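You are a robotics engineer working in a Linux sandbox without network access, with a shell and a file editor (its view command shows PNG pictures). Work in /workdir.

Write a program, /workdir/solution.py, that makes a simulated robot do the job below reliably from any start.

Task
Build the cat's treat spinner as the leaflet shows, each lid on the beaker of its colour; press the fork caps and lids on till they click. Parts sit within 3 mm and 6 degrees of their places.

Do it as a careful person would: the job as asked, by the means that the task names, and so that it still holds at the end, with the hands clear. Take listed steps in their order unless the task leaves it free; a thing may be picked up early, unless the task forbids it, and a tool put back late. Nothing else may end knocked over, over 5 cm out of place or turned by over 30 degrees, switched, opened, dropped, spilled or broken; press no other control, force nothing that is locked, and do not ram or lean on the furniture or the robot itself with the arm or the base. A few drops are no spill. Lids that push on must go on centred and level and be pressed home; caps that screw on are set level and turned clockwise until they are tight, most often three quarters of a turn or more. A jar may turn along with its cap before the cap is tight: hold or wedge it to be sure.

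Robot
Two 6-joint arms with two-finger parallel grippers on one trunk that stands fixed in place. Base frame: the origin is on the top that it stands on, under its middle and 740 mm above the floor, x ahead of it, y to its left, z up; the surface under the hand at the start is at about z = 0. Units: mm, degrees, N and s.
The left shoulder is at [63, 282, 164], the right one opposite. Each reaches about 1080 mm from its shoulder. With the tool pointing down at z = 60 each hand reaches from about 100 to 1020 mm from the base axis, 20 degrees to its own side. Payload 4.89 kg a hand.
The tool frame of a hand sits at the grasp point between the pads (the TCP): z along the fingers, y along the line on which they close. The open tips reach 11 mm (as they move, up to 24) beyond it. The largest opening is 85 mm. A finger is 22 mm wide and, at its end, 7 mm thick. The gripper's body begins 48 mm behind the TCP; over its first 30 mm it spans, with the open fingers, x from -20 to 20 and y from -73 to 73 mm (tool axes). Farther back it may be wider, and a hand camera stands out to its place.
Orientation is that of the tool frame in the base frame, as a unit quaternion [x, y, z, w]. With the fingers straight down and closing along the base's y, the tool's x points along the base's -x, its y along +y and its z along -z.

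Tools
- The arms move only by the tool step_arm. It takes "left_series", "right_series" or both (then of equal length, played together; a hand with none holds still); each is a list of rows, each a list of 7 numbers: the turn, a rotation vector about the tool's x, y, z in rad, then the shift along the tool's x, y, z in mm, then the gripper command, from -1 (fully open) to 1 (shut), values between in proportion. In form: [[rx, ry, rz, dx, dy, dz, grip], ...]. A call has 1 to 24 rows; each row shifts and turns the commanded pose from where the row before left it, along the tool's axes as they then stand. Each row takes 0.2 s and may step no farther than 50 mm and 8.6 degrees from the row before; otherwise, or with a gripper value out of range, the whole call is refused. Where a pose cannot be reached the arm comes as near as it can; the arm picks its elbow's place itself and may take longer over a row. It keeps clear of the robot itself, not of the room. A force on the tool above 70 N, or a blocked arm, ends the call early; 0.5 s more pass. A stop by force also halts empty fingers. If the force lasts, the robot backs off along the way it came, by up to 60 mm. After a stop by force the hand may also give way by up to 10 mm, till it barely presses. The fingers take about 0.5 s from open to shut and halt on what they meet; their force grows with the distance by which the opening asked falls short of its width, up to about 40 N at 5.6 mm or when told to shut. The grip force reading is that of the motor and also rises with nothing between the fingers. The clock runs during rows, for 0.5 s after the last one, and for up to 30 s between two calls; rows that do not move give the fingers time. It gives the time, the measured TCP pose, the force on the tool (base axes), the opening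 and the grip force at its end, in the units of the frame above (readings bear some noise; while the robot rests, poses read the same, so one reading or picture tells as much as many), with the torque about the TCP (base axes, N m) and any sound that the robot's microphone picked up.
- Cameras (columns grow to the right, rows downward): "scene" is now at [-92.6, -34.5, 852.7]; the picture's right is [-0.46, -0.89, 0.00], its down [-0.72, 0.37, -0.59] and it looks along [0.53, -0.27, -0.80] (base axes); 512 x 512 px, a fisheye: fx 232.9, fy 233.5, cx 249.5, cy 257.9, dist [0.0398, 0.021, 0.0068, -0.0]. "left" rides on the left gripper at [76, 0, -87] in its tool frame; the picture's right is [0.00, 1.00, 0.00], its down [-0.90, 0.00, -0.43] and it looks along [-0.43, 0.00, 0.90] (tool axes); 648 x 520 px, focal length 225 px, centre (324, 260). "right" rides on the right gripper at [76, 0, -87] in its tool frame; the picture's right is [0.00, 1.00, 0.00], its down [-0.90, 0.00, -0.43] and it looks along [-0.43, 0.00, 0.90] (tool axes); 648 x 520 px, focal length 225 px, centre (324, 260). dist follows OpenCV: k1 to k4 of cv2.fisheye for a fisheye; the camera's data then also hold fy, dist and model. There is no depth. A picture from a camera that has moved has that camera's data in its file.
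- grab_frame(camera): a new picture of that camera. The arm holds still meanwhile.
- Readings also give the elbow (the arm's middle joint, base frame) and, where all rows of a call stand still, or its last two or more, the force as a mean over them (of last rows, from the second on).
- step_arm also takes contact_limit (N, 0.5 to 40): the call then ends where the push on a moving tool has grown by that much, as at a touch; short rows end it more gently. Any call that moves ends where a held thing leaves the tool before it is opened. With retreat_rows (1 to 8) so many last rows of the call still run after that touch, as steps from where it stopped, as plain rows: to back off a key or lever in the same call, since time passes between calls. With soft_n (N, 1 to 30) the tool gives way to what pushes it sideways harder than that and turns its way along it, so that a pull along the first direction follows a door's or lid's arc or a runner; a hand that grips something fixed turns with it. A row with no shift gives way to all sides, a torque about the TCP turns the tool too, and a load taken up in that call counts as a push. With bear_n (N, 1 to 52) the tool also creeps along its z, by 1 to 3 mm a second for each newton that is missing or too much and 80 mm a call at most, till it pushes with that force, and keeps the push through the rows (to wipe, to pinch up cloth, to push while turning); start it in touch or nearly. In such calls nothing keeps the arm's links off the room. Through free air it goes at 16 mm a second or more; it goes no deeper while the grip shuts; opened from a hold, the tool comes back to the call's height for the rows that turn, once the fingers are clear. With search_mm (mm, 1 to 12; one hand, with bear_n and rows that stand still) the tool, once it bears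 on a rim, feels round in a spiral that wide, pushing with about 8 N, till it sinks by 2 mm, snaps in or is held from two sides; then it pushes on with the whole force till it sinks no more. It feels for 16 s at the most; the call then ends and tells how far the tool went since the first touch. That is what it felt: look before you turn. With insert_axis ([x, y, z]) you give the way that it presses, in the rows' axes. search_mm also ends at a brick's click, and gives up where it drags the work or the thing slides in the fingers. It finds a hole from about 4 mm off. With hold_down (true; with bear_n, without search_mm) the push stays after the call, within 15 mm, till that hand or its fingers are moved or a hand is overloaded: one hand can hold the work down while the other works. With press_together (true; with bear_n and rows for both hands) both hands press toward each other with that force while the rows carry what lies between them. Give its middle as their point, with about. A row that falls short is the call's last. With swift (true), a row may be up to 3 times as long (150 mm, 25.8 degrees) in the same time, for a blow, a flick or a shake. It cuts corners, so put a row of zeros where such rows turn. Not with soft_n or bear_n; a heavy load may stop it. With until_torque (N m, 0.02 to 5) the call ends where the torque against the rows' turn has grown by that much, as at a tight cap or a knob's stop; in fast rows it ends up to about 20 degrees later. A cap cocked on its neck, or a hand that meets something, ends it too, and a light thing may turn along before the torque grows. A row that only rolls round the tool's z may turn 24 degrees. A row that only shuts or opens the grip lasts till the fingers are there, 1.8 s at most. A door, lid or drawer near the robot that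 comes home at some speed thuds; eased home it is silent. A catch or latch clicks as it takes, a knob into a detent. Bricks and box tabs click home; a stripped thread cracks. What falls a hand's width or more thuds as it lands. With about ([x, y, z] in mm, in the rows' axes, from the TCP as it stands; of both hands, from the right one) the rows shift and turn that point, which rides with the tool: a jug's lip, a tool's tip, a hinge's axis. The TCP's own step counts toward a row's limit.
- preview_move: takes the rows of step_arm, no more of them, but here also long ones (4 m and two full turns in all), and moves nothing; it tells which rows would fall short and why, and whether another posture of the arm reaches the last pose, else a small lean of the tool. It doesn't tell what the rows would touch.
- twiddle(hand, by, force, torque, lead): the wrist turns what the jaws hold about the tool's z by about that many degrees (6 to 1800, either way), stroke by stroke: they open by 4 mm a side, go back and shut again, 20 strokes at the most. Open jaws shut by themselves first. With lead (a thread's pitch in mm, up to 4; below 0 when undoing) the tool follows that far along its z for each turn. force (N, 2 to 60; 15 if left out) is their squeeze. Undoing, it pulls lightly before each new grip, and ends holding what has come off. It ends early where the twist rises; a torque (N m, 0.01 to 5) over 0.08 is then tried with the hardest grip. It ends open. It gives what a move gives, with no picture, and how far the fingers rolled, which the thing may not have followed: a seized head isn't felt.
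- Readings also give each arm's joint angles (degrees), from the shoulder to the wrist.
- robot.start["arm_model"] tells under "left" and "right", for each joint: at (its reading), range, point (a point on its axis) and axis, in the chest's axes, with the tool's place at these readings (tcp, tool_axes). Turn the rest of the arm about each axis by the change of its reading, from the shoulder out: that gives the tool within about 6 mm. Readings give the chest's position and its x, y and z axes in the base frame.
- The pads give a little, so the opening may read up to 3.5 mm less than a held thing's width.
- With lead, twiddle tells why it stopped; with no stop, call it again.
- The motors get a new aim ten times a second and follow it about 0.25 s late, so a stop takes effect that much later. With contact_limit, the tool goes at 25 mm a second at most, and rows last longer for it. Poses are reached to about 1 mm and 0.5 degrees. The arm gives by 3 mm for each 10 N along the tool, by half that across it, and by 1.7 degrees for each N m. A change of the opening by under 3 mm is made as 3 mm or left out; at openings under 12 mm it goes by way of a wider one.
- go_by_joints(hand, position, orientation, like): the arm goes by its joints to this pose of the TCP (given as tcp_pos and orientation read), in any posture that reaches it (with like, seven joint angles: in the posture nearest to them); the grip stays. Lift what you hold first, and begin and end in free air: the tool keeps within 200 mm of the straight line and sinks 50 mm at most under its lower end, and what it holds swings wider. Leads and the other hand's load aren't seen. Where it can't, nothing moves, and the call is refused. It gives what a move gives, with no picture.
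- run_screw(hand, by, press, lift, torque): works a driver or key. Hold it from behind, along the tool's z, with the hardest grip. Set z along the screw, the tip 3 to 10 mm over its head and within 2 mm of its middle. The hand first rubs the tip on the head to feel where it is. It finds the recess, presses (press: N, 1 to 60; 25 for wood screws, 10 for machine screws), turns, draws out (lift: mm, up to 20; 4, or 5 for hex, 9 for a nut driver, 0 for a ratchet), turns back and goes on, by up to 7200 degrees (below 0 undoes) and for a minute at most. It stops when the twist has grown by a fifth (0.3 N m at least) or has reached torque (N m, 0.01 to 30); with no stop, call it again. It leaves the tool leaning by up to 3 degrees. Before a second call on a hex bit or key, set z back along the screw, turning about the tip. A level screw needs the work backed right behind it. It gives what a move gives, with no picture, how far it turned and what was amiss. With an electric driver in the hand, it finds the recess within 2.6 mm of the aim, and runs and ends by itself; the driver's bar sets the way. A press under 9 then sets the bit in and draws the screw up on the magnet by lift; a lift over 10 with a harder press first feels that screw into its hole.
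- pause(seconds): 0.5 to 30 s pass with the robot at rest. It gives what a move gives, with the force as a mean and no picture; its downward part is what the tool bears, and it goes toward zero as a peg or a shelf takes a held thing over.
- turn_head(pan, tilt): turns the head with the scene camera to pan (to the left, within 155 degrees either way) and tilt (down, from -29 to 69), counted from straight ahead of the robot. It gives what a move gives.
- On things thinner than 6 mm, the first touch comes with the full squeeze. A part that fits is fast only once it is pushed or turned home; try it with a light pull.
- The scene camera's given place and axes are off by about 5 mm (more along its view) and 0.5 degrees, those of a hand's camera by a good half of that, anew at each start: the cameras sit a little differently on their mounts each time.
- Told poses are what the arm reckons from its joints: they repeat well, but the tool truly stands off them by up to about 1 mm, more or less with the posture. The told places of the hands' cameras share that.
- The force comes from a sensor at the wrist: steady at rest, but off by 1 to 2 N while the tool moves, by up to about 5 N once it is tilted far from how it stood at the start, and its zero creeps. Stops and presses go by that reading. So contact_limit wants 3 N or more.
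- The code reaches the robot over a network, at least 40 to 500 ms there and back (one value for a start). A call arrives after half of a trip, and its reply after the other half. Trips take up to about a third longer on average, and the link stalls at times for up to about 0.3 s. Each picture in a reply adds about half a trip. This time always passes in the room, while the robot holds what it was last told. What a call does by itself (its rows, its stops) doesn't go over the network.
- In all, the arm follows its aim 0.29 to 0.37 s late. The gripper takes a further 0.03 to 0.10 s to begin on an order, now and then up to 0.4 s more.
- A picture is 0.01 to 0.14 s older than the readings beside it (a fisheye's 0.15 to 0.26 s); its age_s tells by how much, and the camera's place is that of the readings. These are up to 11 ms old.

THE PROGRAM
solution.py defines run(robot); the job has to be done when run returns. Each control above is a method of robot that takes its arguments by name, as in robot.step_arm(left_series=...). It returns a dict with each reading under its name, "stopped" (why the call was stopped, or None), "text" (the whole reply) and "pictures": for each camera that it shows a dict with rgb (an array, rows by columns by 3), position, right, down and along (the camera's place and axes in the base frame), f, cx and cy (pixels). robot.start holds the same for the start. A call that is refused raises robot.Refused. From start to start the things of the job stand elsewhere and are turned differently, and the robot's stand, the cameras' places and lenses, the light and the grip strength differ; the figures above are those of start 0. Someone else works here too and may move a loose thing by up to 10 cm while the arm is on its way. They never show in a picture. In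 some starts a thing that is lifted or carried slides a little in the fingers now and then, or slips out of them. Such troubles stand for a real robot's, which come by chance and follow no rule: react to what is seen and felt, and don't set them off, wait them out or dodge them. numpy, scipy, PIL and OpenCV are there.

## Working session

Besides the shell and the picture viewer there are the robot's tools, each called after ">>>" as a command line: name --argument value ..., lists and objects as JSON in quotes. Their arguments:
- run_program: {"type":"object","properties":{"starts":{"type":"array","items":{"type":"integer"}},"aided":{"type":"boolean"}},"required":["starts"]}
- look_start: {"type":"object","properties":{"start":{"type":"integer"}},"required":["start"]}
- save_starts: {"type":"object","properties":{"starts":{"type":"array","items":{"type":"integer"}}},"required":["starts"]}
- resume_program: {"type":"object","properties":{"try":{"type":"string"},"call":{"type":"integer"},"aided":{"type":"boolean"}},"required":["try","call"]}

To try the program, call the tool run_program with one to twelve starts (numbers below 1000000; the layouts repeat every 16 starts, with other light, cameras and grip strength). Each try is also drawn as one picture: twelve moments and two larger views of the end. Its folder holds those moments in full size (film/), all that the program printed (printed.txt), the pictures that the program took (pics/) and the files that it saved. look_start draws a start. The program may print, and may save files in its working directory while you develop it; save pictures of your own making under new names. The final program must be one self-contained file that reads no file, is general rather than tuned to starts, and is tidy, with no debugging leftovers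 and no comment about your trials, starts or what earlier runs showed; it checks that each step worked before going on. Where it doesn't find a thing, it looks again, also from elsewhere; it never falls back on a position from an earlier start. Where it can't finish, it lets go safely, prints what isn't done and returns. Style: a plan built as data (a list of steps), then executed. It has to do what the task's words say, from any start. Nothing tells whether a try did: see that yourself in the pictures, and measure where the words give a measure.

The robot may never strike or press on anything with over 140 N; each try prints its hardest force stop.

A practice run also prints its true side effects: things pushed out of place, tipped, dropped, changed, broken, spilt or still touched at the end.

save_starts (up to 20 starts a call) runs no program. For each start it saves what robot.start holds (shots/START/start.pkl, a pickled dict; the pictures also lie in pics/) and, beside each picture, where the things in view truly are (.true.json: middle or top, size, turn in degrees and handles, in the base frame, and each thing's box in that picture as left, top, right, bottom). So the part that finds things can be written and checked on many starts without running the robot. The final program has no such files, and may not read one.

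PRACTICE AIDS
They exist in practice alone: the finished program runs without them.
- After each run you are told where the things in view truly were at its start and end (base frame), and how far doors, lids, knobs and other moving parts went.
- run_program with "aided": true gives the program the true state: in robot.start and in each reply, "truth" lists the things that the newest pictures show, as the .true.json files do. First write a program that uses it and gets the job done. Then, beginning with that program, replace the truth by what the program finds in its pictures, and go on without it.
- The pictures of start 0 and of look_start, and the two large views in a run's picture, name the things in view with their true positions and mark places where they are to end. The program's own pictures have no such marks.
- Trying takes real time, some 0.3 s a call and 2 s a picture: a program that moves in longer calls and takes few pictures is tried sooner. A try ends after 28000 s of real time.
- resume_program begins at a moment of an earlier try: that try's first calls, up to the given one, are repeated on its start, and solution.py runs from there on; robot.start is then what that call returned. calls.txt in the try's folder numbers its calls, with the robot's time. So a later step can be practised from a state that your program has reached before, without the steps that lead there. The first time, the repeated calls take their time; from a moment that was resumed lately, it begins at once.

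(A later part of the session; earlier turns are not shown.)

```bash
cd /workdir && cat dev/src/00_head.py dev/src/10_geometry.py dev/src/20_arm.py dev/src/30_shapes.py
```

```text
"""Build the cat's treat spinner: trough, uprights, beakers, fork caps and lids go onto its base.

Lengths are in mm, angles in degrees, and poses are 4 x 4 matrices in the robot's base frame.
"""
import contextlib
import functools
import itertools
from collections import namedtuple

import cv2
import numpy as np
from scipy.spatial.transform import Rotation

HANDS = ("left", "right")
OTHER = {"left": "right", "right": "left"}


class Trouble(Exception):
    """A step did not go as planned, but may be tried again."""


class NoWay(Trouble):
    """An arm finds no clear way to a pose."""


class Impasse(Exception):
    """The job cannot go on."""
# ---------------------------------------------------------------- geometry

UP = np.array([0.0, 0.0, 1.0])
inverse = np.linalg.inv


def frame(rotation, position):
    pose = np.eye(4)
    pose[:3, :3], pose[:3, 3] = rotation, position
    return pose


def shift(x=0.0, y=0.0, z=0.0):
    return frame(np.eye(3), (x, y, z))


def turn(axis, degrees):
    return frame(Rotation.from_euler(axis, degrees, degrees=True).as_matrix(), 0.0)


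def flat(x, y, yaw, z=0.0):
    return shift(x, y, z) @ turn("z", yaw)


def twist(vector):
    """The pose given by a shift and a rotation vector in degrees."""
    return frame(Rotation.from_rotvec(np.radians(vector[3:6])).as_matrix(), vector[:3])


def untwist(pose):
    return np.r_[pose[:3, 3], Rotation.from_matrix(pose[:3, :3]).as_rotvec(degrees=True)]


def apply(pose, points):
    """Points through one pose, or through each of a stack of poses."""
    points = np.asarray(points, float)
    moved = points @ np.swapaxes(pose[..., :3, :3], -1, -2)
    return moved + (pose[..., None, :3, 3] if points.ndim > 1 else pose[..., :3, 3])


def blend(first, last, share):
    """The pose that lies this share of the way from one pose to another."""
    return first @ twist(share * untwist(inverse(first) @ last))


def yaw_of(pose):
    return np.degrees(np.arctan2(pose[1, 0], pose[0, 0]))


def angle_between(a, b):
    return np.degrees(np.arccos(np.clip(unit(a) @ unit(b), -1, 1)))


def unit(vectors):
    return vectors / np.maximum(np.linalg.norm(vectors, axis=-1, keepdims=True), 1e-9)


def dot(a, b):
    return (a * b).sum(-1)


DOWN = turn("y", 180)


def tool_pose(x, y, z, yaw=0.0, pitch=0.0):
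    """Fingers down; the camera trails along the yaw, and the pitch swings the tips forward."""
    return flat(x, y, yaw, z) @ turn("y", -pitch) @ DOWN


Block = namedtuple("Block", "pose half rounding")


def block_distance(points, block):
    """Signed distance to a box whose upright edges are rounded."""
    local = np.abs((points - block.pose[:3, 3]) @ block.pose[:3, :3]) - block.half
    side = local[..., :2] + block.rounding
    across = (np.linalg.norm(np.maximum(side, 0), axis=-1) + np.minimum(side.max(-1), 0)
              - block.rounding)
    along = local[..., 2]
    outside = np.hypot(np.maximum(across, 0), np.maximum(along, 0))
    return outside + np.minimum(np.maximum(across, along), 0)


def segment_distance(points, start, end):
    span = end - start
    share = np.clip(dot(points - start, span) / np.maximum(dot(span, span), 1e-9), 0, 1)
    return np.linalg.norm(points - start - share[..., None] * span, axis=-1)
# ---------------------------------------------------------------- the robot's shape

MIRROR = {"left": np.array([1.0, -1.0, 1.0]), "right": np.ones(3)}
SHOULDER = np.array([60.0, -420.0, 164.0])
UPPER_ARM, FOREARM, WRIST_SIDEWAYS, WRIST_FORWARD, WRIST_TO_TCP = 425.0, 392.0, 134.0, 100.0, 242.0
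JOINT_LOW = np.radians([-150, -88, 14, -60, 20, -173])
JOINT_HIGH = np.radians([150, 100, 161, 265, 160, 173])
JOINT_WEIGHTS = np.array([4, 4, 3, 2, 2, 1])
ACROSS_TRUNK, PAN_MARGIN = np.radians([115, 5])
# The upper arm is solid farther out than it looks, and its lower end hangs under the shoulder.
HEEL, UPPER_GIRTH = np.array([0.0, 136.0, -6.0]), 83.5
LINK_RADIUS = dict(foot=75, column=60, housing=60, upper=50, elbow=55, forearm=38,
                   wrist1=40, wrist2=40, wrist3=40)
LINK_BALLS = dict(upper=9, elbow=4, forearm=10, wrist1=4, wrist2=4, wrist3=3)
# The room that the robot keeps between an arm's hand or wrist and the links nearer its foot.
HAND_MARGIN = dict(foot=22, column=26, housing=28, upper=18, forearm=12)
WRIST_MARGIN = dict(column=42, housing=44, upper=42)
# The room that it keeps to the other arm's foot, column and housing, and to the rest of that arm.
ARM_MARGINS = [36] * 3 + [64] * 11
LEAST_ROOM, AMPLE_ROOM, TRAVEL_HEIGHT = 2.0, 6.0, 160.0
# The room wanted under way to the things and to the table; the second will do.
WAY_ROOMS, MOST_GROWTH = ((18.0, 140.0), (7.0, 20.0)), 300
MAST = [(np.array([10.0, 0, 0]), np.array([-208.0, 0, 860]), 44.0),
        (np.array([-12.0, 0, 0]), np.array([-12.0, 0, 65]), 58.0)]
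FULL_OPENING = 85.0
PAD_HALF = 11.0


def tip_reach(opening):
    """How far the finger tips stand beyond the TCP."""
    return np.sqrt(57.0 ** 2 - (opening / 2 - 6.0) ** 2) - 33.0


def hand_balls(opening):
    """The gripper and its camera as rows of x, y, z and radius in the tool frame."""
    tip, half = tip_reach(opening), opening / 2
    balls = [(0, 0, z, 42) for z in (-100, -125, -150)] + [(78, 0, -95, 25), (50, 0, -112, 25)]
    balls += [(0, y, -68, 22) for y in (-52, -26, 0, 26, 52)]
    for side in (-1, 1):
        balls += [(x, side * (half + 3.5), tip - 3.5, 3.5) for x in (-8, 0, 8)]
        balls += [(x, side * (half + 5), tip - 13, 5.5) for x in (-6, 6)]
        balls += [(x, side * (half + 9), tip - 26, 9) for x in (-4, 4)]
        balls += [(x, side * (half + 13), tip - 46, 14) for x in (-5, 5)]
        balls += [(0, side * 36, -90, 27)]
    return np.array(balls, float)


def joints_for(hand, poses):
    """The elbow-up joint angles (rad) for a stack of tool poses; NaN where there are none."""
    poses, mirror = np.asarray(poses), MIRROR[hand]
    x, z = poses[:, :3, 0] * mirror, poses[:, :3, 2] * mirror
    wrist = poses[:, :3, 3] * mirror - SHOULDER - WRIST_TO_TCP * z
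    with np.errstate(invalid="ignore"):
        pan = (np.arctan2(wrist[:, 1], wrist[:, 0])
               - np.arcsin(WRIST_SIDEWAYS / np.hypot(wrist[:, 0], wrist[:, 1])))
        ahead = np.c_[np.cos(pan), np.sin(pan), 0 * pan]
        inward = np.cross(UP, ahead)
        axis = unit(np.cross(z, inward))
        joint = wrist - WRIST_FORWARD * axis
        out, high = dot(joint, ahead), joint[:, 2]
        elbow = np.arccos((out ** 2 + high ** 2 - UPPER_ARM ** 2 - FOREARM ** 2)
                          / (2 * UPPER_ARM * FOREARM))
        lift = np.arctan2(out, high) - np.arctan2(FOREARM * np.sin(elbow),
                                                  UPPER_ARM + FOREARM * np.cos(elbow))
        nod = lift + elbow - np.arctan2(-axis[:, 2], dot(axis, ahead))
        swing = np.arccos(dot(z, inward))
        roll = np.arctan2(dot(np.cross(-axis, x), z), dot(-axis, x))
    return np.c_[pan, lift, elbow, nod, swing, roll]


def skeleton(hand, joints):
    """For a stack of joint angles: the tool poses, and the two ends of each link."""
    pan, lift, elbow, nod, swing, roll = np.asarray(joints).T[..., None]
    ahead = np.c_[np.cos(pan), np.sin(pan), 0 * pan]
    inward, up = np.cross(UP, ahead), UP + 0 * pan
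    bend = UPPER_ARM * (np.sin(lift) * ahead + np.cos(lift) * up)
    end = bend + FOREARM * (np.sin(lift + elbow) * ahead + np.cos(lift + elbow) * up)
    axis = np.cos(lift + elbow - nod) * ahead - np.sin(lift + elbow - nod) * up
    z = np.cos(swing) * inward + np.sin(swing) * np.cross(inward, axis)
    x = -np.cos(roll) * axis - np.sin(roll) * np.cross(z, axis)
    side = end + WRIST_SIDEWAYS * inward
    wrist = side + WRIST_FORWARD * axis
    links = dict(foot=(-164 * up, -130 * up), column=(-100 * up, 20 * up),
                 housing=(38 * inward, 158 * inward), upper=(138 * inward, 138 * inward + bend),
                 elbow=(bend + 27 * inward, bend + 147 * inward),
                 forearm=(bend + 7 * inward, end + 7 * inward), wrist1=(end - 6 * inward, side),
                 wrist2=(side - 10 * axis, wrist + 10 * axis), wrist3=(wrist - 20 * z, wrist + 60 * z))
    mirror = MIRROR[hand]
    poses = np.tile(np.eye(4), (len(pan), 1, 1))
    poses[:, :3, 0], poses[:, :3, 2] = x * mirror, z * mirror
    poses[:, :3, 1] = np.cross(z * mirror, x * mirror)
    poses[:, :3, 3] = (wrist + WRIST_TO_TCP * z + SHOULDER) * mirror
    return poses, {name: [(p + SHOULDER) * mirror for p in ends] for name, ends in links.items()}


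def link_balls(links, names):
    """Centres and radii of balls that fill the named links."""
    centres = [links[n][0] + share * (links[n][1] - links[n][0])
               for n in names for share in np.linspace(0, 1, LINK_BALLS[n])]
    radii = [LINK_RADIUS[n] for n in names for _ in range(LINK_BALLS[n])]
    return np.stack(centres, 1), np.array(radii, float)


def arm_capsules(hand, pose, opening):
    """One arm with its hand, as (start, end, radius) capsules."""
    links = skeleton(hand, joints_for(hand, [pose]))[1]
    capsules = [(a[0], b[0], LINK_RADIUS[name]) for name, (a, b) in links.items()]
    half = opening / 2 + 10
    parts = [((0, 0, -150), (0, 0, -100), 42), ((0, -52, -68), (0, 52, -68), 24),
             ((50, 0, -112), (78, 0, -95), 25)]
    parts += [((0, y, -45), (0, y, 10), 16) for y in (-half, half)]
    return capsules + [(apply(pose, a), apply(pose, b), radius) for a, b, radius in parts]


def free_pans(hand, pose, blocks):
    """Between which pans the arm can turn, from this pose, before its shoulder sweeps into something."""
    now = joints_for(hand, [pose])[0, 0]
    pans = now + np.radians(np.arange(-300, 301, 2))
    heels = (Rotation.from_rotvec(pans[:, None] * UP).apply(HEEL) + SHOULDER) * MIRROR[hand]
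    gaps = np.min([block_distance(heels, block) for block in blocks], axis=0) - UPPER_GIRTH
    blocked = pans[gaps < min(gaps[len(pans) // 2] - 0.3, 0)]
    return (min(blocked[blocked < now].max(initial=-np.inf) + PAN_MARGIN, now - 0.01),
            max(blocked[blocked > now].min(initial=np.inf) - PAN_MARGIN, now + 0.01))


def joint_line(first, last):
    """Closely spaced postures on the straight line in the joints, without the first."""
    return np.linspace(first, last, int(10 * np.abs((last - first) * JOINT_WEIGHTS).max()) + 3)[1:]


def connect(start, goal, clear):
    """The corners of a way between two postures on which all is clear; or None. Two trees of ways
    grow from the ends, at random and toward each other, till they meet."""
    def grow(tree, aim):
        way = min(tree, key=lambda way: np.linalg.norm((way[-1] - aim) * JOINT_WEIGHTS))
        line = joint_line(way[-1], aim)
        count = np.cumprod(clear(line)).sum()
        longer = [way + [posture] for posture in line[:count][::-4]]
        tree += longer
        return (longer + [way])[0], count == len(line)

    rng, trees = np.random.default_rng(0), ([[start]], [[goal]])
    if clear(joint_line(start, goal)).all():
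        return [start, goal]
    for attempt in range(MOST_GROWTH):
        side = attempt % 2
        stray = rng.normal(0, 0.15 + 0.5 * rng.random() * min(attempt / 60, 1), 6) * (1, 1, 1, 0.5, 0.5, 2)
        stray[3] += stray[1] + stray[2]
        ours = grow(trees[side], start + rng.random() * (goal - start) + stray)[0]
        theirs, met = grow(trees[1 - side], ours[-1])
        if met:
            return straightened((ours + theirs[-2::-1])[::1 - 2 * side], clear)
    return None


def straightened(way, clear):
    """A way with its corners cut as far as that is clear."""
    rest = [posture for a, b in zip(way, way[1:]) for posture in joint_line(a, b)[::-4][::-1]]
    corners = way[:1]
    while rest:
        index = next(k for k in reversed(range(len(rest)))
                     if k == 0 or clear(joint_line(corners[-1], rest[k])).all())
        corners, rest = corners + [rest[index]], rest[index + 1:]
    return corners


class Space:
    """What one arm has to keep clear of, given where it is, its opening and the load in its fingers."""

    def __init__(self, hand, pose, opening, blocks, capsules, load=None):
        self.hand, self.blocks, self.capsules = hand, blocks, capsules
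        self.balls = hand_balls(opening) if load is None else np.vstack([hand_balls(opening), load])
        low, high = free_pans(hand, pose, blocks)
        self.low, self.high = np.r_[max(low, JOINT_LOW[0]), JOINT_LOW[1:]], np.r_[min(high, JOINT_HIGH[0]), JOINT_HIGH[1:]]

    def clearance(self, joints):
        """Three rows: for each posture the room left to the robot itself and its joints' limits,
        to the things, and to the table."""
        limits = np.c_[joints - self.low, self.high - joints, ACROSS_TRUNK - joints[:, :2] @ (1, 0.75)].min(1)
        rooms, near = np.full((3, len(joints)), -99.0), limits > -0.1
        if not near.any():
            return rooms
        poses, links = skeleton(self.hand, joints[near])
        tool = apply(poses, self.balls[:, :3]), self.balls[:, 3]
        wrist = link_balls(links, ("wrist1", "wrist2", "wrist3"))
        arm = link_balls(links, ("upper", "elbow", "forearm"))
        centres = np.concatenate([tool[0], wrist[0], arm[0]], 1)
        radii = np.concatenate([tool[1], wrist[1], arm[1]])
        gaps = [segment_distance(centres, a, b) - radii - r for a, b, r in self.capsules]
        for (points, sizes), margins in ((tool, HAND_MARGIN), (wrist, WRIST_MARGIN)):
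            gaps += [segment_distance(points, links[n][0][:, None], links[n][1][:, None])
                     - sizes - LINK_RADIUS[n] - margin for n, margin in margins.items()]
        rooms[0, near] = np.minimum(np.concatenate(gaps, 1).min(1), 200 * limits[near])
        radii[-len(arm[1]):][1:LINK_BALLS["upper"]] = UPPER_GIRTH
        rooms[1, near] = np.min([(block_distance(centres, b) - radii).min(1) for b in self.blocks], 0)
        rooms[2, near] = (centres[..., 2] - radii)[:, :-len(arm[1])].min(1)
        return rooms

    def room(self, poses):
        """For each tool pose, the least room left; under LEAST_ROOM it should not be taken."""
        own, things, table = self.clearance(joints_for(self.hand, poses))
        return np.minimum.reduce([things, LEAST_ROOM + own / 2, 2.5 * table])

    def way_up(self, pose, spare):
        """Poses that lead up to the height of travel, or as far as there is room: straight up if
        that is clear, else slanting back along the fingers."""
        rise = TRAVEL_HEIGHT - (apply(pose, self.balls[:, :3])[:, 2] - self.balls[:, 3]).min()
        if rise < 5:
            return [pose]
        back = pose[:3, 2] * (1, 1, 0) / min(pose[2, 2], -0.5)
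        ways = []
        for slant in (0, 0.5, 1):
            way = [shift(*(height * (UP + slant * back))) @ pose
                   for height in np.linspace(0, rise, int(rise / 12) + 2)]
            room = self.room(way)
            ways.append(way[:np.cumprod(room >= min(room[0] - 0.3, LEAST_ROOM + spare / 2)).sum()])
        return max(ways, key=len)

    def route(self, first, last, spare=0):
        """A clear way up, across and down from one pose to another, as legs of tool poses; or None.
        It keeps some spare room to the robot itself."""
        up, down = self.way_up(first, spare), self.way_up(last, spare)[::-1]
        ends = joints_for(self.hand, [up[-1], down[0]])
        rooms = self.clearance(ends)
        for wanted in WAY_ROOMS if rooms[:, 1].min() >= 0 else ():
            def clear(joints):
                places = skeleton(self.hand, joints)[0][:, :3, 3]
                near_ends = [rooms[:, [k]] - 1 + 0.1 * np.linalg.norm(places - end[:3, 3], axis=1)
                             for k, end in enumerate((up[-1], down[0]))]
                needed = np.minimum(np.minimum(*near_ends), np.c_[[spare, *wanted]])
                return (self.clearance(joints) >= needed).all(0)

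            corners = connect(*ends, clear)
            if corners:
                across = [list(skeleton(self.hand, joint_line(a, b))[0]) for a, b in zip(corners, corners[1:])]
                return [leg for leg in [up[1:], *across, down[1:]] if leg]
        return None
# ---------------------------------------------------------------- the things and their shapes

COLOURS = ("red", "yellow", "blue")
PARTS, ROUND = ("trough", "upright", "beaker", "cap", "lid"), ("beaker", "lid")
SOCKETS_X, SOCKETS_Y, RECESS_Y = 86.1 * np.array([-1.5, -0.5, 0.5, 1.5]), 30.0, -46.0
BASE_TOP, PIN_HEIGHT = 27.0, 56.0
ALL_FACES, MOST_FACES = ("side", "top", "bottom"), 34


def oblong(length, width, x=0.0, y=0.0):
    return np.array([(-1, -1), (1, -1), (1, 1), (-1, 1)]) * (length / 2, width / 2) + (x, y)


def circle(radius, corners=24):
    angles = np.arange(corners) * 2 * np.pi / corners
    return radius * np.c_[np.cos(angles), np.sin(angles)]


class Prism:
    """A convex outline drawn up along z, with a paint on some of its faces.

    Its edges are rows of a point, the edge's direction and, for both faces that meet there, the
    normal (zero if unpainted) and the way into the face. A clockwise outline makes a hole.
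    """

    def __init__(self, outline, low, high, paint, faces=ALL_FACES, pose=np.eye(4)):
        here = np.c_[outline, np.zeros(len(outline))]
        spans = np.roll(here, -1, 0) - here
        along = unit(spans)
        out = np.cross(along, UP)
        side, top, bottom = (float(face in faces) for face in ALL_FACES)
        rows = []
        for i, corner in enumerate(here):
            rows += self._edge(corner + high * UP, spans[i], side * out[i], top * UP, -UP, -out[i])
            rows += self._edge(corner + low * UP, spans[i], side * out[i], -bottom * UP, UP, -out[i])
            rows += self._edge(corner + low * UP, (high - low) * UP, side * out[i],
                               side * out[i - 1], along[i], -along[i - 1])
        rotation, origin = pose[:3, :3], pose[:3, 3]
        self.paint, self.edges = paint, np.array(rows) @ rotation.T
        self.edges[:, 0] += origin
        self.corners = apply(pose, np.vstack([here + low * UP, here + high * UP]))
        normals = np.vstack([out, UP, -UP]) @ rotation.T
        offsets = np.r_[dot(out, here), high, -low] + normals @ origin
        self.planes = np.resize(np.c_[normals, offsets], (MOST_FACES, 4))

    @staticmethod
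    def _edge(start, span, *faces):
        length = np.linalg.norm(span)
        count = int(np.clip(length / 3 if length < 60 else length / 12, 1, 16))
        return [(start + span * (k + 1) / (count + 1), span / length, *faces) for k in range(count)]


class Shape:
    """What a kind of thing looks like, the room it takes up, and the ways in which it can rest.

    Its marks tell its two ends apart: rows of a face's normal and of two points on that face that
    differ in tone.
    """

    def __init__(self, prisms, blocks, rests, yaws, marks=()):
        self.marks = np.array(marks, float).reshape(-1, 3, 3)
        self.prisms, self.blocks, self.rests, self.yaws = prisms, blocks, rests, yaws
        self.edges = np.vstack([p.edges for p in prisms])
        self.edge_paints = np.concatenate([[p.paint] * len(p.edges) for p in prisms])
        self.planes = np.array([p.planes for p in prisms])
        self.paints = np.array([p.paint for p in prisms])
        self.corners = np.vstack([p.corners for p in prisms])
        self.middle = (self.corners.min(0) + self.corners.max(0)) / 2
        self.radius = np.linalg.norm(self.corners - self.middle, axis=1).max()

    def probes(self):
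        """Points just within the shape, which show its paints, and points just outside it, which
        do not: a list of (paint, points, weight)."""
        groups, depth = [], 2.0 + self.radius / 60
        paints = sorted(set(self.paints) - {"white"})
        for paint in paints:
            edges = self.edges[self.edge_paints == paint]
            out = unit(edges[:, 2] + edges[:, 3])
            around = edges[:, 0] + 2.2 * depth * out
            gap = np.min([block_distance(around, block) for block in self.blocks], axis=0)
            groups += [(paint, edges[:, 0] - depth * out, 1 / len(paints)),
                       (paint, around[gap > depth], -1 / len(paints))]
        return groups

    def outline(self, count=60):
        """Some points that span the shape."""
        points = np.vstack([self.corners, self.edges[:, 0]])
        chosen = [0]
        gaps = np.full(len(points), np.inf)
        while len(chosen) < count:
            gaps = np.minimum(gaps, np.linalg.norm(points - points[chosen[-1]], axis=1))
            chosen.append(gaps.argmax())
        return points[chosen]

    def hits(self, eye, rays):
        """At which multiple of its length each ray enters each prism; infinite where it misses."""
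        speed = np.einsum("pk,sfk->psf", rays, self.planes[..., :3])
        times = (self.planes[..., 3] - self.planes[..., :3] @ eye) / np.where(speed, speed, 1e-12)
        enters = np.where(speed < 0, times, -np.inf).max(2)
        leaves = np.where(speed >= 0, times, np.inf).min(2)
        return np.where((enters < leaves) & (leaves > 0), enters, np.inf)

    def resting(self, rotation, x=0.0, y=0.0, support=0.0):
        """The pose with this rotation that has the middle over x, y and stands on the support."""
        place = np.array([x, y, 0]) - rotation[:3, :3] @ self.middle
        place[2] = support - (self.corners @ rotation[2, :3]).min()
        return frame(rotation[:3, :3], place)


def slab(length, width, low, high, rounding=0.0):
    return Block(shift(z=(low + high) / 2), np.array([length, width, high - low]) / 2, rounding)


def beaker_shape(colour):
    axle = shift(z=PIN_HEIGHT) @ turn("y", 90)
    prisms = [Prism(circle(25), 0, 79, "bare", ("side", "bottom")),
              Prism(circle(25, 32), 79, 80, "white", ("top",)),
              Prism(circle(22, 32)[::-1], 79, 80, "white", ("top",)),
              Prism(circle(25.6), 48, 64, colour, ("side",))]
    for end in (axle, turn("z", 180) @ axle):
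        prisms += [Prism(circle(6.5, 12), 25, 33, colour, pose=end),
                   Prism(circle(4, 12), 33, 41, colour, pose=end)]
    blocks = [slab(50, 50, 0, 80, 25), slab(83, 12, PIN_HEIGHT - 6, PIN_HEIGHT + 6)]
    lying = [turn("x", 90) @ turn("z", roll) for roll in (-28, 0, 28)]
    return Shape(prisms, blocks, [np.eye(4)] + lying + [turn("x", 180)], range(0, 180, 10))


def recess_marks(outline, mouth, depth, span):
    """Marks on the wall and the floor of a recess, which goes in from a height by a signed depth."""
    way = np.sign(depth) * UP
    inward = np.cross(UP, unit(np.c_[np.roll(outline, -1, 0) - outline, np.zeros(len(outline))]))
    corners = np.c_[(np.roll(outline, -1, 0) + outline) / 2, np.full(len(outline), mouth + depth)]
    return [(unit(across - 0.7 * way), corner - span * way, corner + span * across)
            for corner, across in zip(corners, inward)]


def cap_shape():
    rests = [np.eye(4), turn("x", 90), turn("y", 90)]
    return Shape([Prism(oblong(23.5, 36.8), 0, 17, "dark")], [slab(23.5, 36.8, 0, 17)], rests,
                 range(0, 180, 15), recess_marks(oblong(18, 30.5), 0, 6, 2.5))


def lid_shape(colour):
    marks = recess_marks(circle(25.4), 0, 7.3, 1.3) + recess_marks(circle(25.4), 16, -5, 1.3)
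    return Shape([Prism(circle(28.4, 32), 0, 16, colour)], [slab(56.8, 56.8, 0, 16, 28.4)],
                 [np.eye(4), turn("x", 90)], range(0, 180, 15), marks)


def trough_shape():
    outline = np.vstack([oblong(197, 50), oblong(200, 47)])[[0, 1, 5, 6, 2, 3, 7, 4]]
    prisms = [Prism(outline, 0, 22, "teal"), Prism(oblong(195, 45)[::-1], 21, 22, "white", ("top",))]
    return Shape(prisms, [slab(200, 50, 0, 22)], [np.eye(4), turn("x", 90)], range(0, 180, 5))


def upright_shape():
    prisms = [Prism(oblong(18, 30), 0, 95, "light")]
    prisms += [Prism(oblong(18, 10.4, 0, y), 95, 113, "light") for y in (-9.8, 9.8)]
    prisms += [Prism(oblong(18, 9.2, -104)[::-1], 8, 9, "white", ("top",), turn("z", yaw) @ turn("y", 90))
               for yaw in (0, 180)]
    rests = [np.eye(4), turn("x", 90), turn("y", 90), turn("x", 180)]
    marks = [((side, 0, 0), (9 * side, 0, z), (9 * side, y, z))
             for side in (-1, 1) for y in (-10, 10) for z in (100, 104, 108)]
    marks += [(UP, (x, 0, 113), (x, y, 113)) for x in (-4, 0, 4) for y in (-10, 10)]
    return Shape(prisms, [slab(18, 30, 0, 113)], rests, range(0, 180, 12), marks)


def base_shape():
    outlines = [oblong(320, 170), oblong(202, 52, 0, RECESS_Y)[::-1]]
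    outlines += [oblong(18.5, 30.4, x, SOCKETS_Y)[::-1] for x in SOCKETS_X]
    prisms = [Prism(outline, 0, BASE_TOP, "bright", ("top",)) for outline in outlines]
    return Shape(prisms, [slab(320, 170, 0, BASE_TOP)], [np.eye(4)], range(0, 360, 3))


def leaflet_shape():
    sheet = shift(y=-96.5) @ turn("x", -26.8)
    blocks = [Block(sheet @ shift(0, 30, 148.5), np.array([210, 30, 148.5]), 0.0),
              Block(shift(0, 55, 100), np.array([210, 45, 100]), 0.0), slab(420, 193, 0, 6)]
    prisms = [Prism(oblong(420, 3, 0, 1.5), 0, 297, "bare", pose=sheet),
              Prism(oblong(420, 193), 0, 2, "bare")]
    return Shape(prisms, blocks, [np.eye(4)], range(0, 360, 3))


class Thing:
    """Something on the table. Its pose is None while it is not found, and near tells where it was
    lost; its seat is its pose on the base once it is built in."""

    def __init__(self, kind, shape, colour=None):
        self.kind, self.shape, self.colour = kind, shape, colour
        self.name = f"{colour} {kind}" if colour else kind
        self.pose = self.near = self.seat = None

    @property
    def middle(self):
        return apply(self.pose, self.shape.middle)

    def blocks(self):
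        return [Block(self.pose @ b.pose, b.half, b.rounding) for b in self.shape.blocks]


def make_things():
    upright, cap = upright_shape(), cap_shape()
    things = [Thing("base", base_shape()), Thing("leaflet", leaflet_shape()),
              Thing("trough", trough_shape())]
    things += [Thing("lid", lid_shape(colour), colour) for colour in COLOURS]
    things += [Thing("beaker", beaker_shape(colour), colour) for colour in COLOURS]
    return things + [Thing("upright", upright) for _ in range(4)] + [Thing("cap", cap) for _ in range(4)]
```

```bash
cd /workdir && cat dev/src/40_view.py dev/src/42_fit.py dev/src/44_find.py
```

```text
# ---------------------------------------------------------------- pictures

CAMERA_MOUNT = twist(np.array([76.35, 0.0, -86.6, -19.99, -19.99, 88.36]))
GRIPPER_ROW, MASK_STEP = 424, 4
FULL_PAINT, TONE_STEPS = 256, 64  # The maps of a picture are kept as whole numbers, to save memory.


def ramp(values, zero, one, most=1):
    return np.clip((values - zero) / (one - zero), 0, most)


def wood_nearby(colours, wood):
    """The colour of the wood round each pixel, as a smooth map."""
    def spread(image):
        small = cv2.resize(image.astype(np.float32), None, fx=0.125, fy=0.125,
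                           interpolation=cv2.INTER_AREA)
        return cv2.resize(cv2.GaussianBlur(small, (0, 0), 3), wood.shape[::-1])

    usual = np.median(colours[wood], axis=0)
    return (spread(colours * wood[..., None]) + 0.05 * usual) / (spread(wood) + 0.05)[..., None]


def paint_maps(rgb, clear):
    """How much each pixel looks like each paint, judged against the wood of the table."""
    logs = np.log(cv2.GaussianBlur(rgb, (0, 0), 0.7) + 8)
    colours = np.dstack([logs[..., 0] - logs[..., 1], logs[..., 2] - logs[..., 1], logs.mean(2)])
    warm, cool, level = colours.transpose(2, 0, 1)
    wood = clear & (warm > 0.08) & (warm < 0.5) & (cool < -0.1) & (cool > -1.1) & (level > 3.6)
    wood = wood if wood.sum() > 500 else clear
    warm, cool, level = (colours - np.median(colours[wood], axis=0)).transpose(2, 0, 1)
    wood = wood & (np.abs(cool - 0.3 * level + 0.17) < 0.29) & (np.abs(warm - 0.06) < 0.13)
    ground = wood_nearby(colours, wood if wood.any() else clear)
    warm, cool, level = (colours - ground).transpose(2, 0, 1)
    pale, glare = cool - 0.3 * np.maximum(level, -1.2), 1 + 1.5 * ramp(ground[..., 2], 5.0, 5.33)
    sallow = glare * (pale + np.clip(warm, np.minimum(pale, 0), 0))
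    maps = dict(red=ramp(warm, 0.25, 0.55), blue=ramp(cool, 0.5, 0.7) * ramp(warm, -0.25, -0.45),
                teal=ramp(warm, -0.28, -0.48) * ramp(cool, 0.7, 0.55),
                yellow=ramp(sallow, -0.25, -0.58, 5) * ramp(warm, 0.12, 0.05))
    coloured = np.minimum(np.maximum.reduce(list(maps.values())), 1)
    maps["blue"] = np.maximum(maps["blue"], 0.5 * ramp(glare * (cool - warm), 0.4, 1.2) * (1 - coloured))
    other = ramp(np.maximum(pale, -1.5 * warm), 0.06, 0.17)
    dark = ramp(cool - 0.5 * level, 0.3, 0.46) * ramp(level, 0.35, 0.15)
    grey, black = other * (1 - coloured), ramp(level, -0.8, -1.2)
    maps.update(bare=np.maximum(coloured, other), light=grey * (1 - dark), bright=level / 0.45,
                dark=np.maximum(grey * np.maximum(dark, 0.45 * ramp(level, 0.7, 0.4)), 0.4 * black))
    tint = np.dstack([warm + 0.17, 0 * warm, cool - 0.32])
    maps["white"] = (level + tint.min(2) - tint.mean(2)) / 0.3
    around = cv2.morphologyEx(np.ascontiguousarray(level), cv2.MORPH_CLOSE, np.ones((25, 25)))
    maps["hole"] = ramp(around - level, 0.35, 0.9) * ramp(cool, 0.25, 0.12) * (1 - coloured)
    return {name: (FULL_PAINT * values).astype(np.int16) for name, values in maps.items()}


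class View:
    """A picture from a hand's camera; mounts holds how far each camera is off its told place."""

    def __init__(self, picture, hand, mounts, opening, capsules):
        axes = np.c_[picture["right"], picture["down"], picture["along"]]
        self.told = frame(Rotation.from_matrix(axes).as_matrix(), picture["position"])
        self.tool = self.told @ inverse(CAMERA_MOUNT)
        self.hand, self.mounts, rgb = hand, mounts, picture["rgb"][:GRIPPER_ROW].astype(np.float32)
        self.focal, self.centre = picture["f"], np.array([picture["cx"], picture["cy"]]) - 0.5
        self.clear = self._clear_of_robot(*rgb.shape[:2], opening, capsules)
        self.paints = paint_maps(rgb, self.clear > 0)
        self.tones = (TONE_STEPS * cv2.GaussianBlur(rgb, (0, 0), 0.6)).astype(np.int16)

    @property
    def pose(self):
        return self.told @ self.mounts[self.hand]

    def project(self, points):
        local = apply(inverse(self.pose), points)
        return self.centre + self.focal * local[..., :2] / np.maximum(local[..., 2:], 1.0)

    def sees(self, pixels):
        """Whether these pixels lie in the picture and show no part of the robot."""
        return sample(self.clear, pixels, cv2.INTER_NEAREST) > 0

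    def paint(self, name, pixels):
        return sample(self.paints[name], pixels) / FULL_PAINT

    def tone(self, pixels):
        return sample(self.tones, pixels) / TONE_STEPS

    def homography(self, plane):
        """What takes the points of a plane to pixels; its columns are two steps and an origin."""
        lens = np.array([[self.focal, 0, self.centre[0]], [0, self.focal, self.centre[1]], [0, 0, 1]])
        return lens @ inverse(self.pose)[:3] @ np.vstack([plane, (0, 0, 1)])

    def _clear_of_robot(self, height, width, opening, capsules):
        pixels = np.dstack(np.meshgrid(np.arange(0, width, MASK_STEP), np.arange(0, height, MASK_STEP)))
        slopes = (pixels + (MASK_STEP - 1) / 2 - self.centre) / self.focal
        rays = unit(np.dstack([slopes, np.ones(pixels.shape[:2])])).astype(np.float32)
        balls = [(centre, radius + 8) for start, end, radius in capsules for centre in
                 np.linspace(start, end, int(2 * np.linalg.norm(end - start) / radius) + 2)]
        centres = apply(inverse(self.pose), [centre for centre, _ in balls])
        tangents = dot(centres, centres) - np.array([radius for _, radius in balls]) ** 2
        near = tangents > 0
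        hidden = (rays @ centres[near].T.astype(np.float32) > np.sqrt(tangents[near])).any(2)
        clear = cv2.resize((~hidden).view(np.uint8), (width, height), interpolation=cv2.INTER_NEAREST)
        half, tip = opening / 2, tip_reach(opening)
        pad = [(x, y, z) for x in (-12, 12) for y in (half - 0.5, half + 8) for z in (tip + 1, tip - 38)]
        links = [(x, y, z) for x, sides, z in ((14, (half - 2, half + 24), tip - 40),
                                               (20, (12, 46 + half / 1.5), -62))
                 for x in (-x, x) for y in sides]
        for corners, side in itertools.product((pad, links), (-1, 1)):
            self._blank(clear, apply(self.tool, np.multiply(corners, (1, side, 1))))
        clear[-4:] = clear[:4] = clear[:, :4] = clear[:, -4:] = 0
        return clear

    def keep_to_table(self, low, high):
        """Disregard the pixels that look past the table."""
        to_table = inverse(self.homography(np.eye(3) * (1, 1, 0))).astype(np.float32)
        rows, columns = (np.arange(count, dtype=np.float32) for count in self.clear.shape)
        x, y, scale = (a * columns + b * rows[:, None] + c for a, b, c in to_table)
        for values, least, most in zip((x, y), low + 8, high - 8):
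            self.clear[(values < least * scale) | (values > most * scale)] = 0

    def _blank(self, mask, corners):
        pixels = np.clip(self.project(corners), -2e4, 2e4).round().astype(np.int32)
        cv2.fillConvexPoly(mask, cv2.convexHull(pixels), 0)

    def clear_of(self, things):
        """The pixels that show neither the robot nor these things."""
        clear = self.clear.copy()
        for thing in things:
            for prism in thing.shape.prisms:
                self._blank(clear, apply(thing.pose, prism.corners))
        return cv2.erode(clear, np.ones((5, 5)))


def sample(image, pixels, method=cv2.INTER_LINEAR):
    """The image's values at rows of pixel places."""
    places = np.clip(pixels, -1e4, 1e4).astype(np.float32).reshape(len(pixels), -1, 2)
    values = cv2.remap(image, places, None, method)
    return values.reshape(pixels.shape[:-1] + image.shape[2:])
# ---------------------------------------------------------------- fitting shapes to pictures

Match = namedtuple("Match", "points slopes misses weights")
Body = namedtuple("Body", "things pivot slack")
ON_TABLE, ANYHOW = np.array([20, 20, 0, 0, 0, 20.0]), np.array([20, 20, 20, 20, 20, 20.0])
MOUNT_SLACK = np.array([4, 4, 4, 0.5, 0.5, 0.5])
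SEARCH_STEP, EDGE_SPAN, WIDE_SPAN = 0.5, 3, 7


def open_edges(view, thing, scene):
    """The places where the thing's paints should be seen to end: points, paints, pixels, and the
    direction in the picture from outside the paint to inside."""
    edges, eye = thing.shape.edges, view.pose[:3, 3]
    facing = dot(edges[:, 2:4], apply(inverse(thing.pose), eye) - edges[:, :1]) > 0
    border = facing[:, 0] != facing[:, 1]
    edges, paints = edges[border], thing.shape.edge_paints[border]
    inward = np.where(facing[border, :1], edges[:, 4], edges[:, 5]) @ thing.pose[:3, :3].T
    points = apply(thing.pose, edges[:, 0])
    across = unit(np.cross(edges[:, 1] @ thing.pose[:3, :3].T, points - eye))
    across *= np.sign(dot(across, inward))[:, None]
    pixels = view.project(points)
    tangents = view.project(points + 0.1 * edges[:, 1] @ thing.pose[:3, :3].T) - pixels
    normals = unit(tangents[:, ::-1] * (-1, 1))
    normals *= np.sign(dot(normals, view.project(points + 0.1 * across) - pixels))[:, None]
    if not len(points):
        return points, paints, pixels, normals
    seen = view.sees(pixels + 2 * normals) & view.sees(pixels - 2 * normals)
    gap = 1.5 * np.linalg.norm(points - eye, axis=1, keepdims=True) / view.focal
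    for other in scene:
        seen[seen] = ~spoils(other, thing, eye, points[seen], (gap * across)[seen], paints[seen])
    return points[seen], paints[seen], pixels[seen], normals[seen]


def spoils(other, thing, eye, points, inward, paints):
    """Which of a thing's edge points the other thing hides, or backs with a like paint."""
    spoilt = np.zeros(len(points), bool)
    near = np.linalg.norm(np.cross(unit(points - eye), other.middle - eye), axis=1) < other.shape.radius + 4
    if not near.any() or other is thing and other.kind == "base":
        return spoilt
    local, paints = inverse(other.pose), paints[near, None]
    start = apply(local, eye)
    outer, inner = (other.shape.hits(start, apply(local, points[near] + side * inward[near]) - start)
                    for side in (-1, 0 if other is thing else 1))
    solid = other.shape.paints[None]
    alike = ((solid == paints) | (paints == "bare") | (paints == "bright")
             | (paints == "light") & (solid == "bare")) & (solid != "bright") & (solid != "white")
    nearest = inner if other is thing else np.minimum(outer, inner)
    hidden = nearest < 1 - 2 / np.linalg.norm(points[near] - eye, axis=1, keepdims=True)
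    spoilt[near] = (hidden | alike & np.isfinite(outer)).any(1)
    return spoilt


def match_edges(view, thing, scene, reach):
    """For each open edge point, the edge that the picture shows within so many pixels of it."""
    points, paints, pixels, normals = open_edges(view, thing, scene)
    if not len(points):
        return Match(points, points, np.zeros(0), np.zeros(0))
    count = int(reach / SEARCH_STEP) + 1
    offsets = SEARCH_STEP * np.arange(-count - WIDE_SPAN, count + WIDE_SPAN + 1)
    lines = pixels[:, None] + offsets[:, None] * normals[:, None]
    paint = np.zeros(lines.shape[:2], np.float32)
    for name in set(paints):
        paint[paints == name] = view.paint(name, lines[paints == name])
    far_out, out, within, far_within = (paint[:, WIDE_SPAN + k:][:, :2 * count + 1]
                                        for k in (-WIDE_SPAN, -EDGE_SPAN, EDGE_SPAN, WIDE_SPAN))
    rise = np.clip(np.maximum(within - out, 0.5 * (np.maximum(within, far_within) - np.minimum(out, far_out))), 0, 1)
    colours = view.tone(lines)[:, WIDE_SPAN - 1:1 - WIDE_SPAN]
    change = np.linalg.norm(colours[:, 2:] - colours[:, :-2], axis=2)
    offsets = offsets[WIDE_SPAN:-WIDE_SPAN]
    peaks = (change[:, 1:-1] >= change[:, :-2]) & (change[:, 1:-1] >= change[:, 2:])
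    merit = peaks * (rise * np.sqrt(change) / (1 + 0.5 * (offsets / reach) ** 2))[:, 1:-1]
    rows, best = np.arange(len(points)), merit.argmax(1) + 1
    before, peak, after = (change[rows, best + k] for k in (-1, 0, 1))
    fraction = np.clip(0.5 * (before - after) / np.minimum(before - 2 * peak + after, -1e-6), -1, 1)
    weights = (merit.max(1) > 0) * ramp(rise[rows, best], 0.12, 0.5)
    local = apply(inverse(view.pose), points)
    slopes = np.c_[normals, -dot(normals, local[:, :2]) / local[:, 2]] * view.focal / local[:, 2:]
    return Match(points, slopes @ view.pose[:3, :3].T, offsets[best] + SEARCH_STEP * fraction, weights)


def leverage(match, pivot):
    """How many pixels each matched point moves for a twist about the pivot."""
    turning = np.radians(np.cross(match.points - pivot[:3, 3], match.slopes))
    return np.c_[match.slopes @ pivot[:3, :3], turning @ pivot[:3, :3]]


def loose(thing, slack=ON_TABLE):
    return Body([thing], shift(*thing.middle), slack)


def fit(views, bodies, scene, reaches=(6, 4, 2.5, 2), calibrate=False):
    """Move each body, within its slack, till its edges lie on those of the pictures. With
    calibrate, the cameras' mounts are corrected too. Returns how far each unknown is in doubt."""
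    hands = sorted({view.hand for view in views}) if calibrate else []
    slack = np.concatenate([body.slack for body in bodies] + [MOUNT_SLACK] * len(hands))
    moved, stiffness = np.zeros(len(slack)), np.diag(1 / np.maximum(slack, 1e-4) ** 2)
    for reach in reaches:
        tables, misses, weights = [], [], []
        for view, (b, body) in itertools.product(views, enumerate(bodies)):
            for thing in body.things:
                match = match_edges(view, thing, scene, reach)
                table = np.zeros((len(match.points), len(slack) // 6, 6))
                table[:, b] = leverage(match, body.pivot)
                if calibrate:
                    table[:, len(bodies) + hands.index(view.hand)] = -leverage(match, view.pose)
                tables.append(table.reshape(-1, len(slack)))
                misses.append(match.misses)
                weights.append(match.weights)
        table, misses, weights = np.vstack(tables), np.concatenate(misses), np.concatenate(weights)
        change = np.zeros(len(slack))
        for scale in np.geomspace(reach / 2, reach / 5, 5):
            trusted = table.T * weights / (1 + ((misses - table @ change) / scale) ** 2)
            normal = trusted @ table + stiffness
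            change = np.linalg.solve(normal, trusted @ misses - stiffness @ moved)
        moved += change
        steps = [twist(step) for step in change.reshape(-1, 6)]
        for body, step in zip(bodies, steps):
            for thing in body.things:
                thing.pose = body.pivot @ step @ inverse(body.pivot) @ thing.pose
        for hand, step in zip(hands, steps[len(bodies):]):
            views[0].mounts[hand] = views[0].mounts[hand] @ step
    return np.sqrt(np.diag(np.linalg.inv(normal))).reshape(-1, 6)


def evidence(views, things, scene):
    """The share of the things' open edges that the pictures bear out, and how many are open."""
    matches = [match_edges(view, thing, scene, 2.5) for view in views for thing in things]
    borne = np.concatenate([m.weights * ramp(np.abs(m.misses), 2.2, 1.0) for m in matches])
    return borne.sum() / (len(borne) + 2), len(borne)


def mark_contrast(views, thing, pose):
    """How strongly the pictures show the thing's marks where they would be in this pose."""
    normals, points = thing.shape.marks[:, 0] @ pose[:3, :3].T, apply(pose, thing.shape.marks[:, 1:])
    total, count = 0.0, 1e-3
    for view in views:
        sight, pixels = view.pose[:3, 3] - points[:, 0], view.project(points)
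        weights = np.maximum(dot(unit(sight), normals) - 0.3, 0) * view.sees(pixels).all(1)
        weights *= (200 / np.linalg.norm(sight, axis=1)) ** 2
        tones = np.log(view.tone(pixels) + 8)
        total, count = total + np.abs(weights @ (tones[:, 0] - tones[:, 1])).max(), count + weights.sum()
    return total / (count + 0.3)
# ---------------------------------------------------------------- searching the pictures

CELL, LAYER, LAYERS = 4.0, 8.0, 17
AGREEMENT = (0.35, 0.85)
Guess = namedtuple("Guess", "score pose")


class Votes:
    """How far the views agree that a paint fills each cell of a grid over part of the table."""

    def __init__(self, views, low, high):
        self.views, self.low = views, low
        self.size = (LAYERS, *(int(count) for count in np.ceil((high - low) / CELL)))

    def grids(self, paints, hiding):
        """A grid for each paint, from the pixels that none of the hiding things covers."""
        sums = np.zeros((*self.size, len(paints) + 1), np.int16)
        for view in self.views:
            clear = FULL_PAINT * view.clear_of(hiding).astype(np.int16)
            image = np.dstack([np.minimum(view.paints[paint], clear) for paint in paints] + [clear])
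            for k, layer in enumerate(sums):
                plane = np.c_[(0, CELL, 0), (CELL, 0, 0), (*self.low, 3 + LAYER * k)]
                layer += cv2.warpPerspective(image, view.homography(plane), self.size[:0:-1],
                                             flags=cv2.INTER_NEAREST | cv2.WARP_INVERSE_MAP)
        counts = sums[..., -1] / np.float32(FULL_PAINT)
        trust = np.minimum(counts / min(len(self.views), 3), 1)
        return {paint: trust * ramp(sums[..., k] / np.maximum(FULL_PAINT * counts, 1), *AGREEMENT)
                for k, paint in enumerate(paints)}

    def guesses(self, grids, probes, poses):
        """The places where a thing may stand in one of these poses, the best first."""
        pad = int(max(np.abs(apply(np.array(poses), p)[..., :2]).max() for _, p, _ in probes) / CELL) + 2
        grids = {paint: np.pad(grid, ((0, 0), (pad, pad), (pad, pad))) for paint, grid in grids.items()}
        _, rows, columns = self.size
        best, which = np.zeros((rows, columns), np.float32), np.zeros((rows, columns), int)
        for index, pose in enumerate(poses):
            score = np.zeros_like(best)
            for paint, points, weight in probes:
                cells = np.round((apply(pose, points) - (0, 0, 3)) / (CELL, CELL, LAYER)).astype(int)
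                cells = cells[cells[:, 2] < LAYERS] + (pad, pad, 0)
                total = np.zeros_like(best)
                for (i, j, k), count in zip(*np.unique(np.maximum(cells, 0), axis=0, return_counts=True)):
                    total += grids[paint][k, i:i + rows, j:j + columns] * np.float32(count)
                score += total * np.float32(weight / max(len(cells), 1))
            which[score > best] = index
            best = np.maximum(best, score)
        peaks = np.argwhere((best == cv2.dilate(best, np.ones((9, 9)))) & (best > 0.1))
        return [Guess(best[peak], shift(*(self.low + CELL * np.array(peak))) @ poses[which[peak]])
                for peak in sorted(map(tuple, peaks), key=lambda peak: -best[peak])]
```

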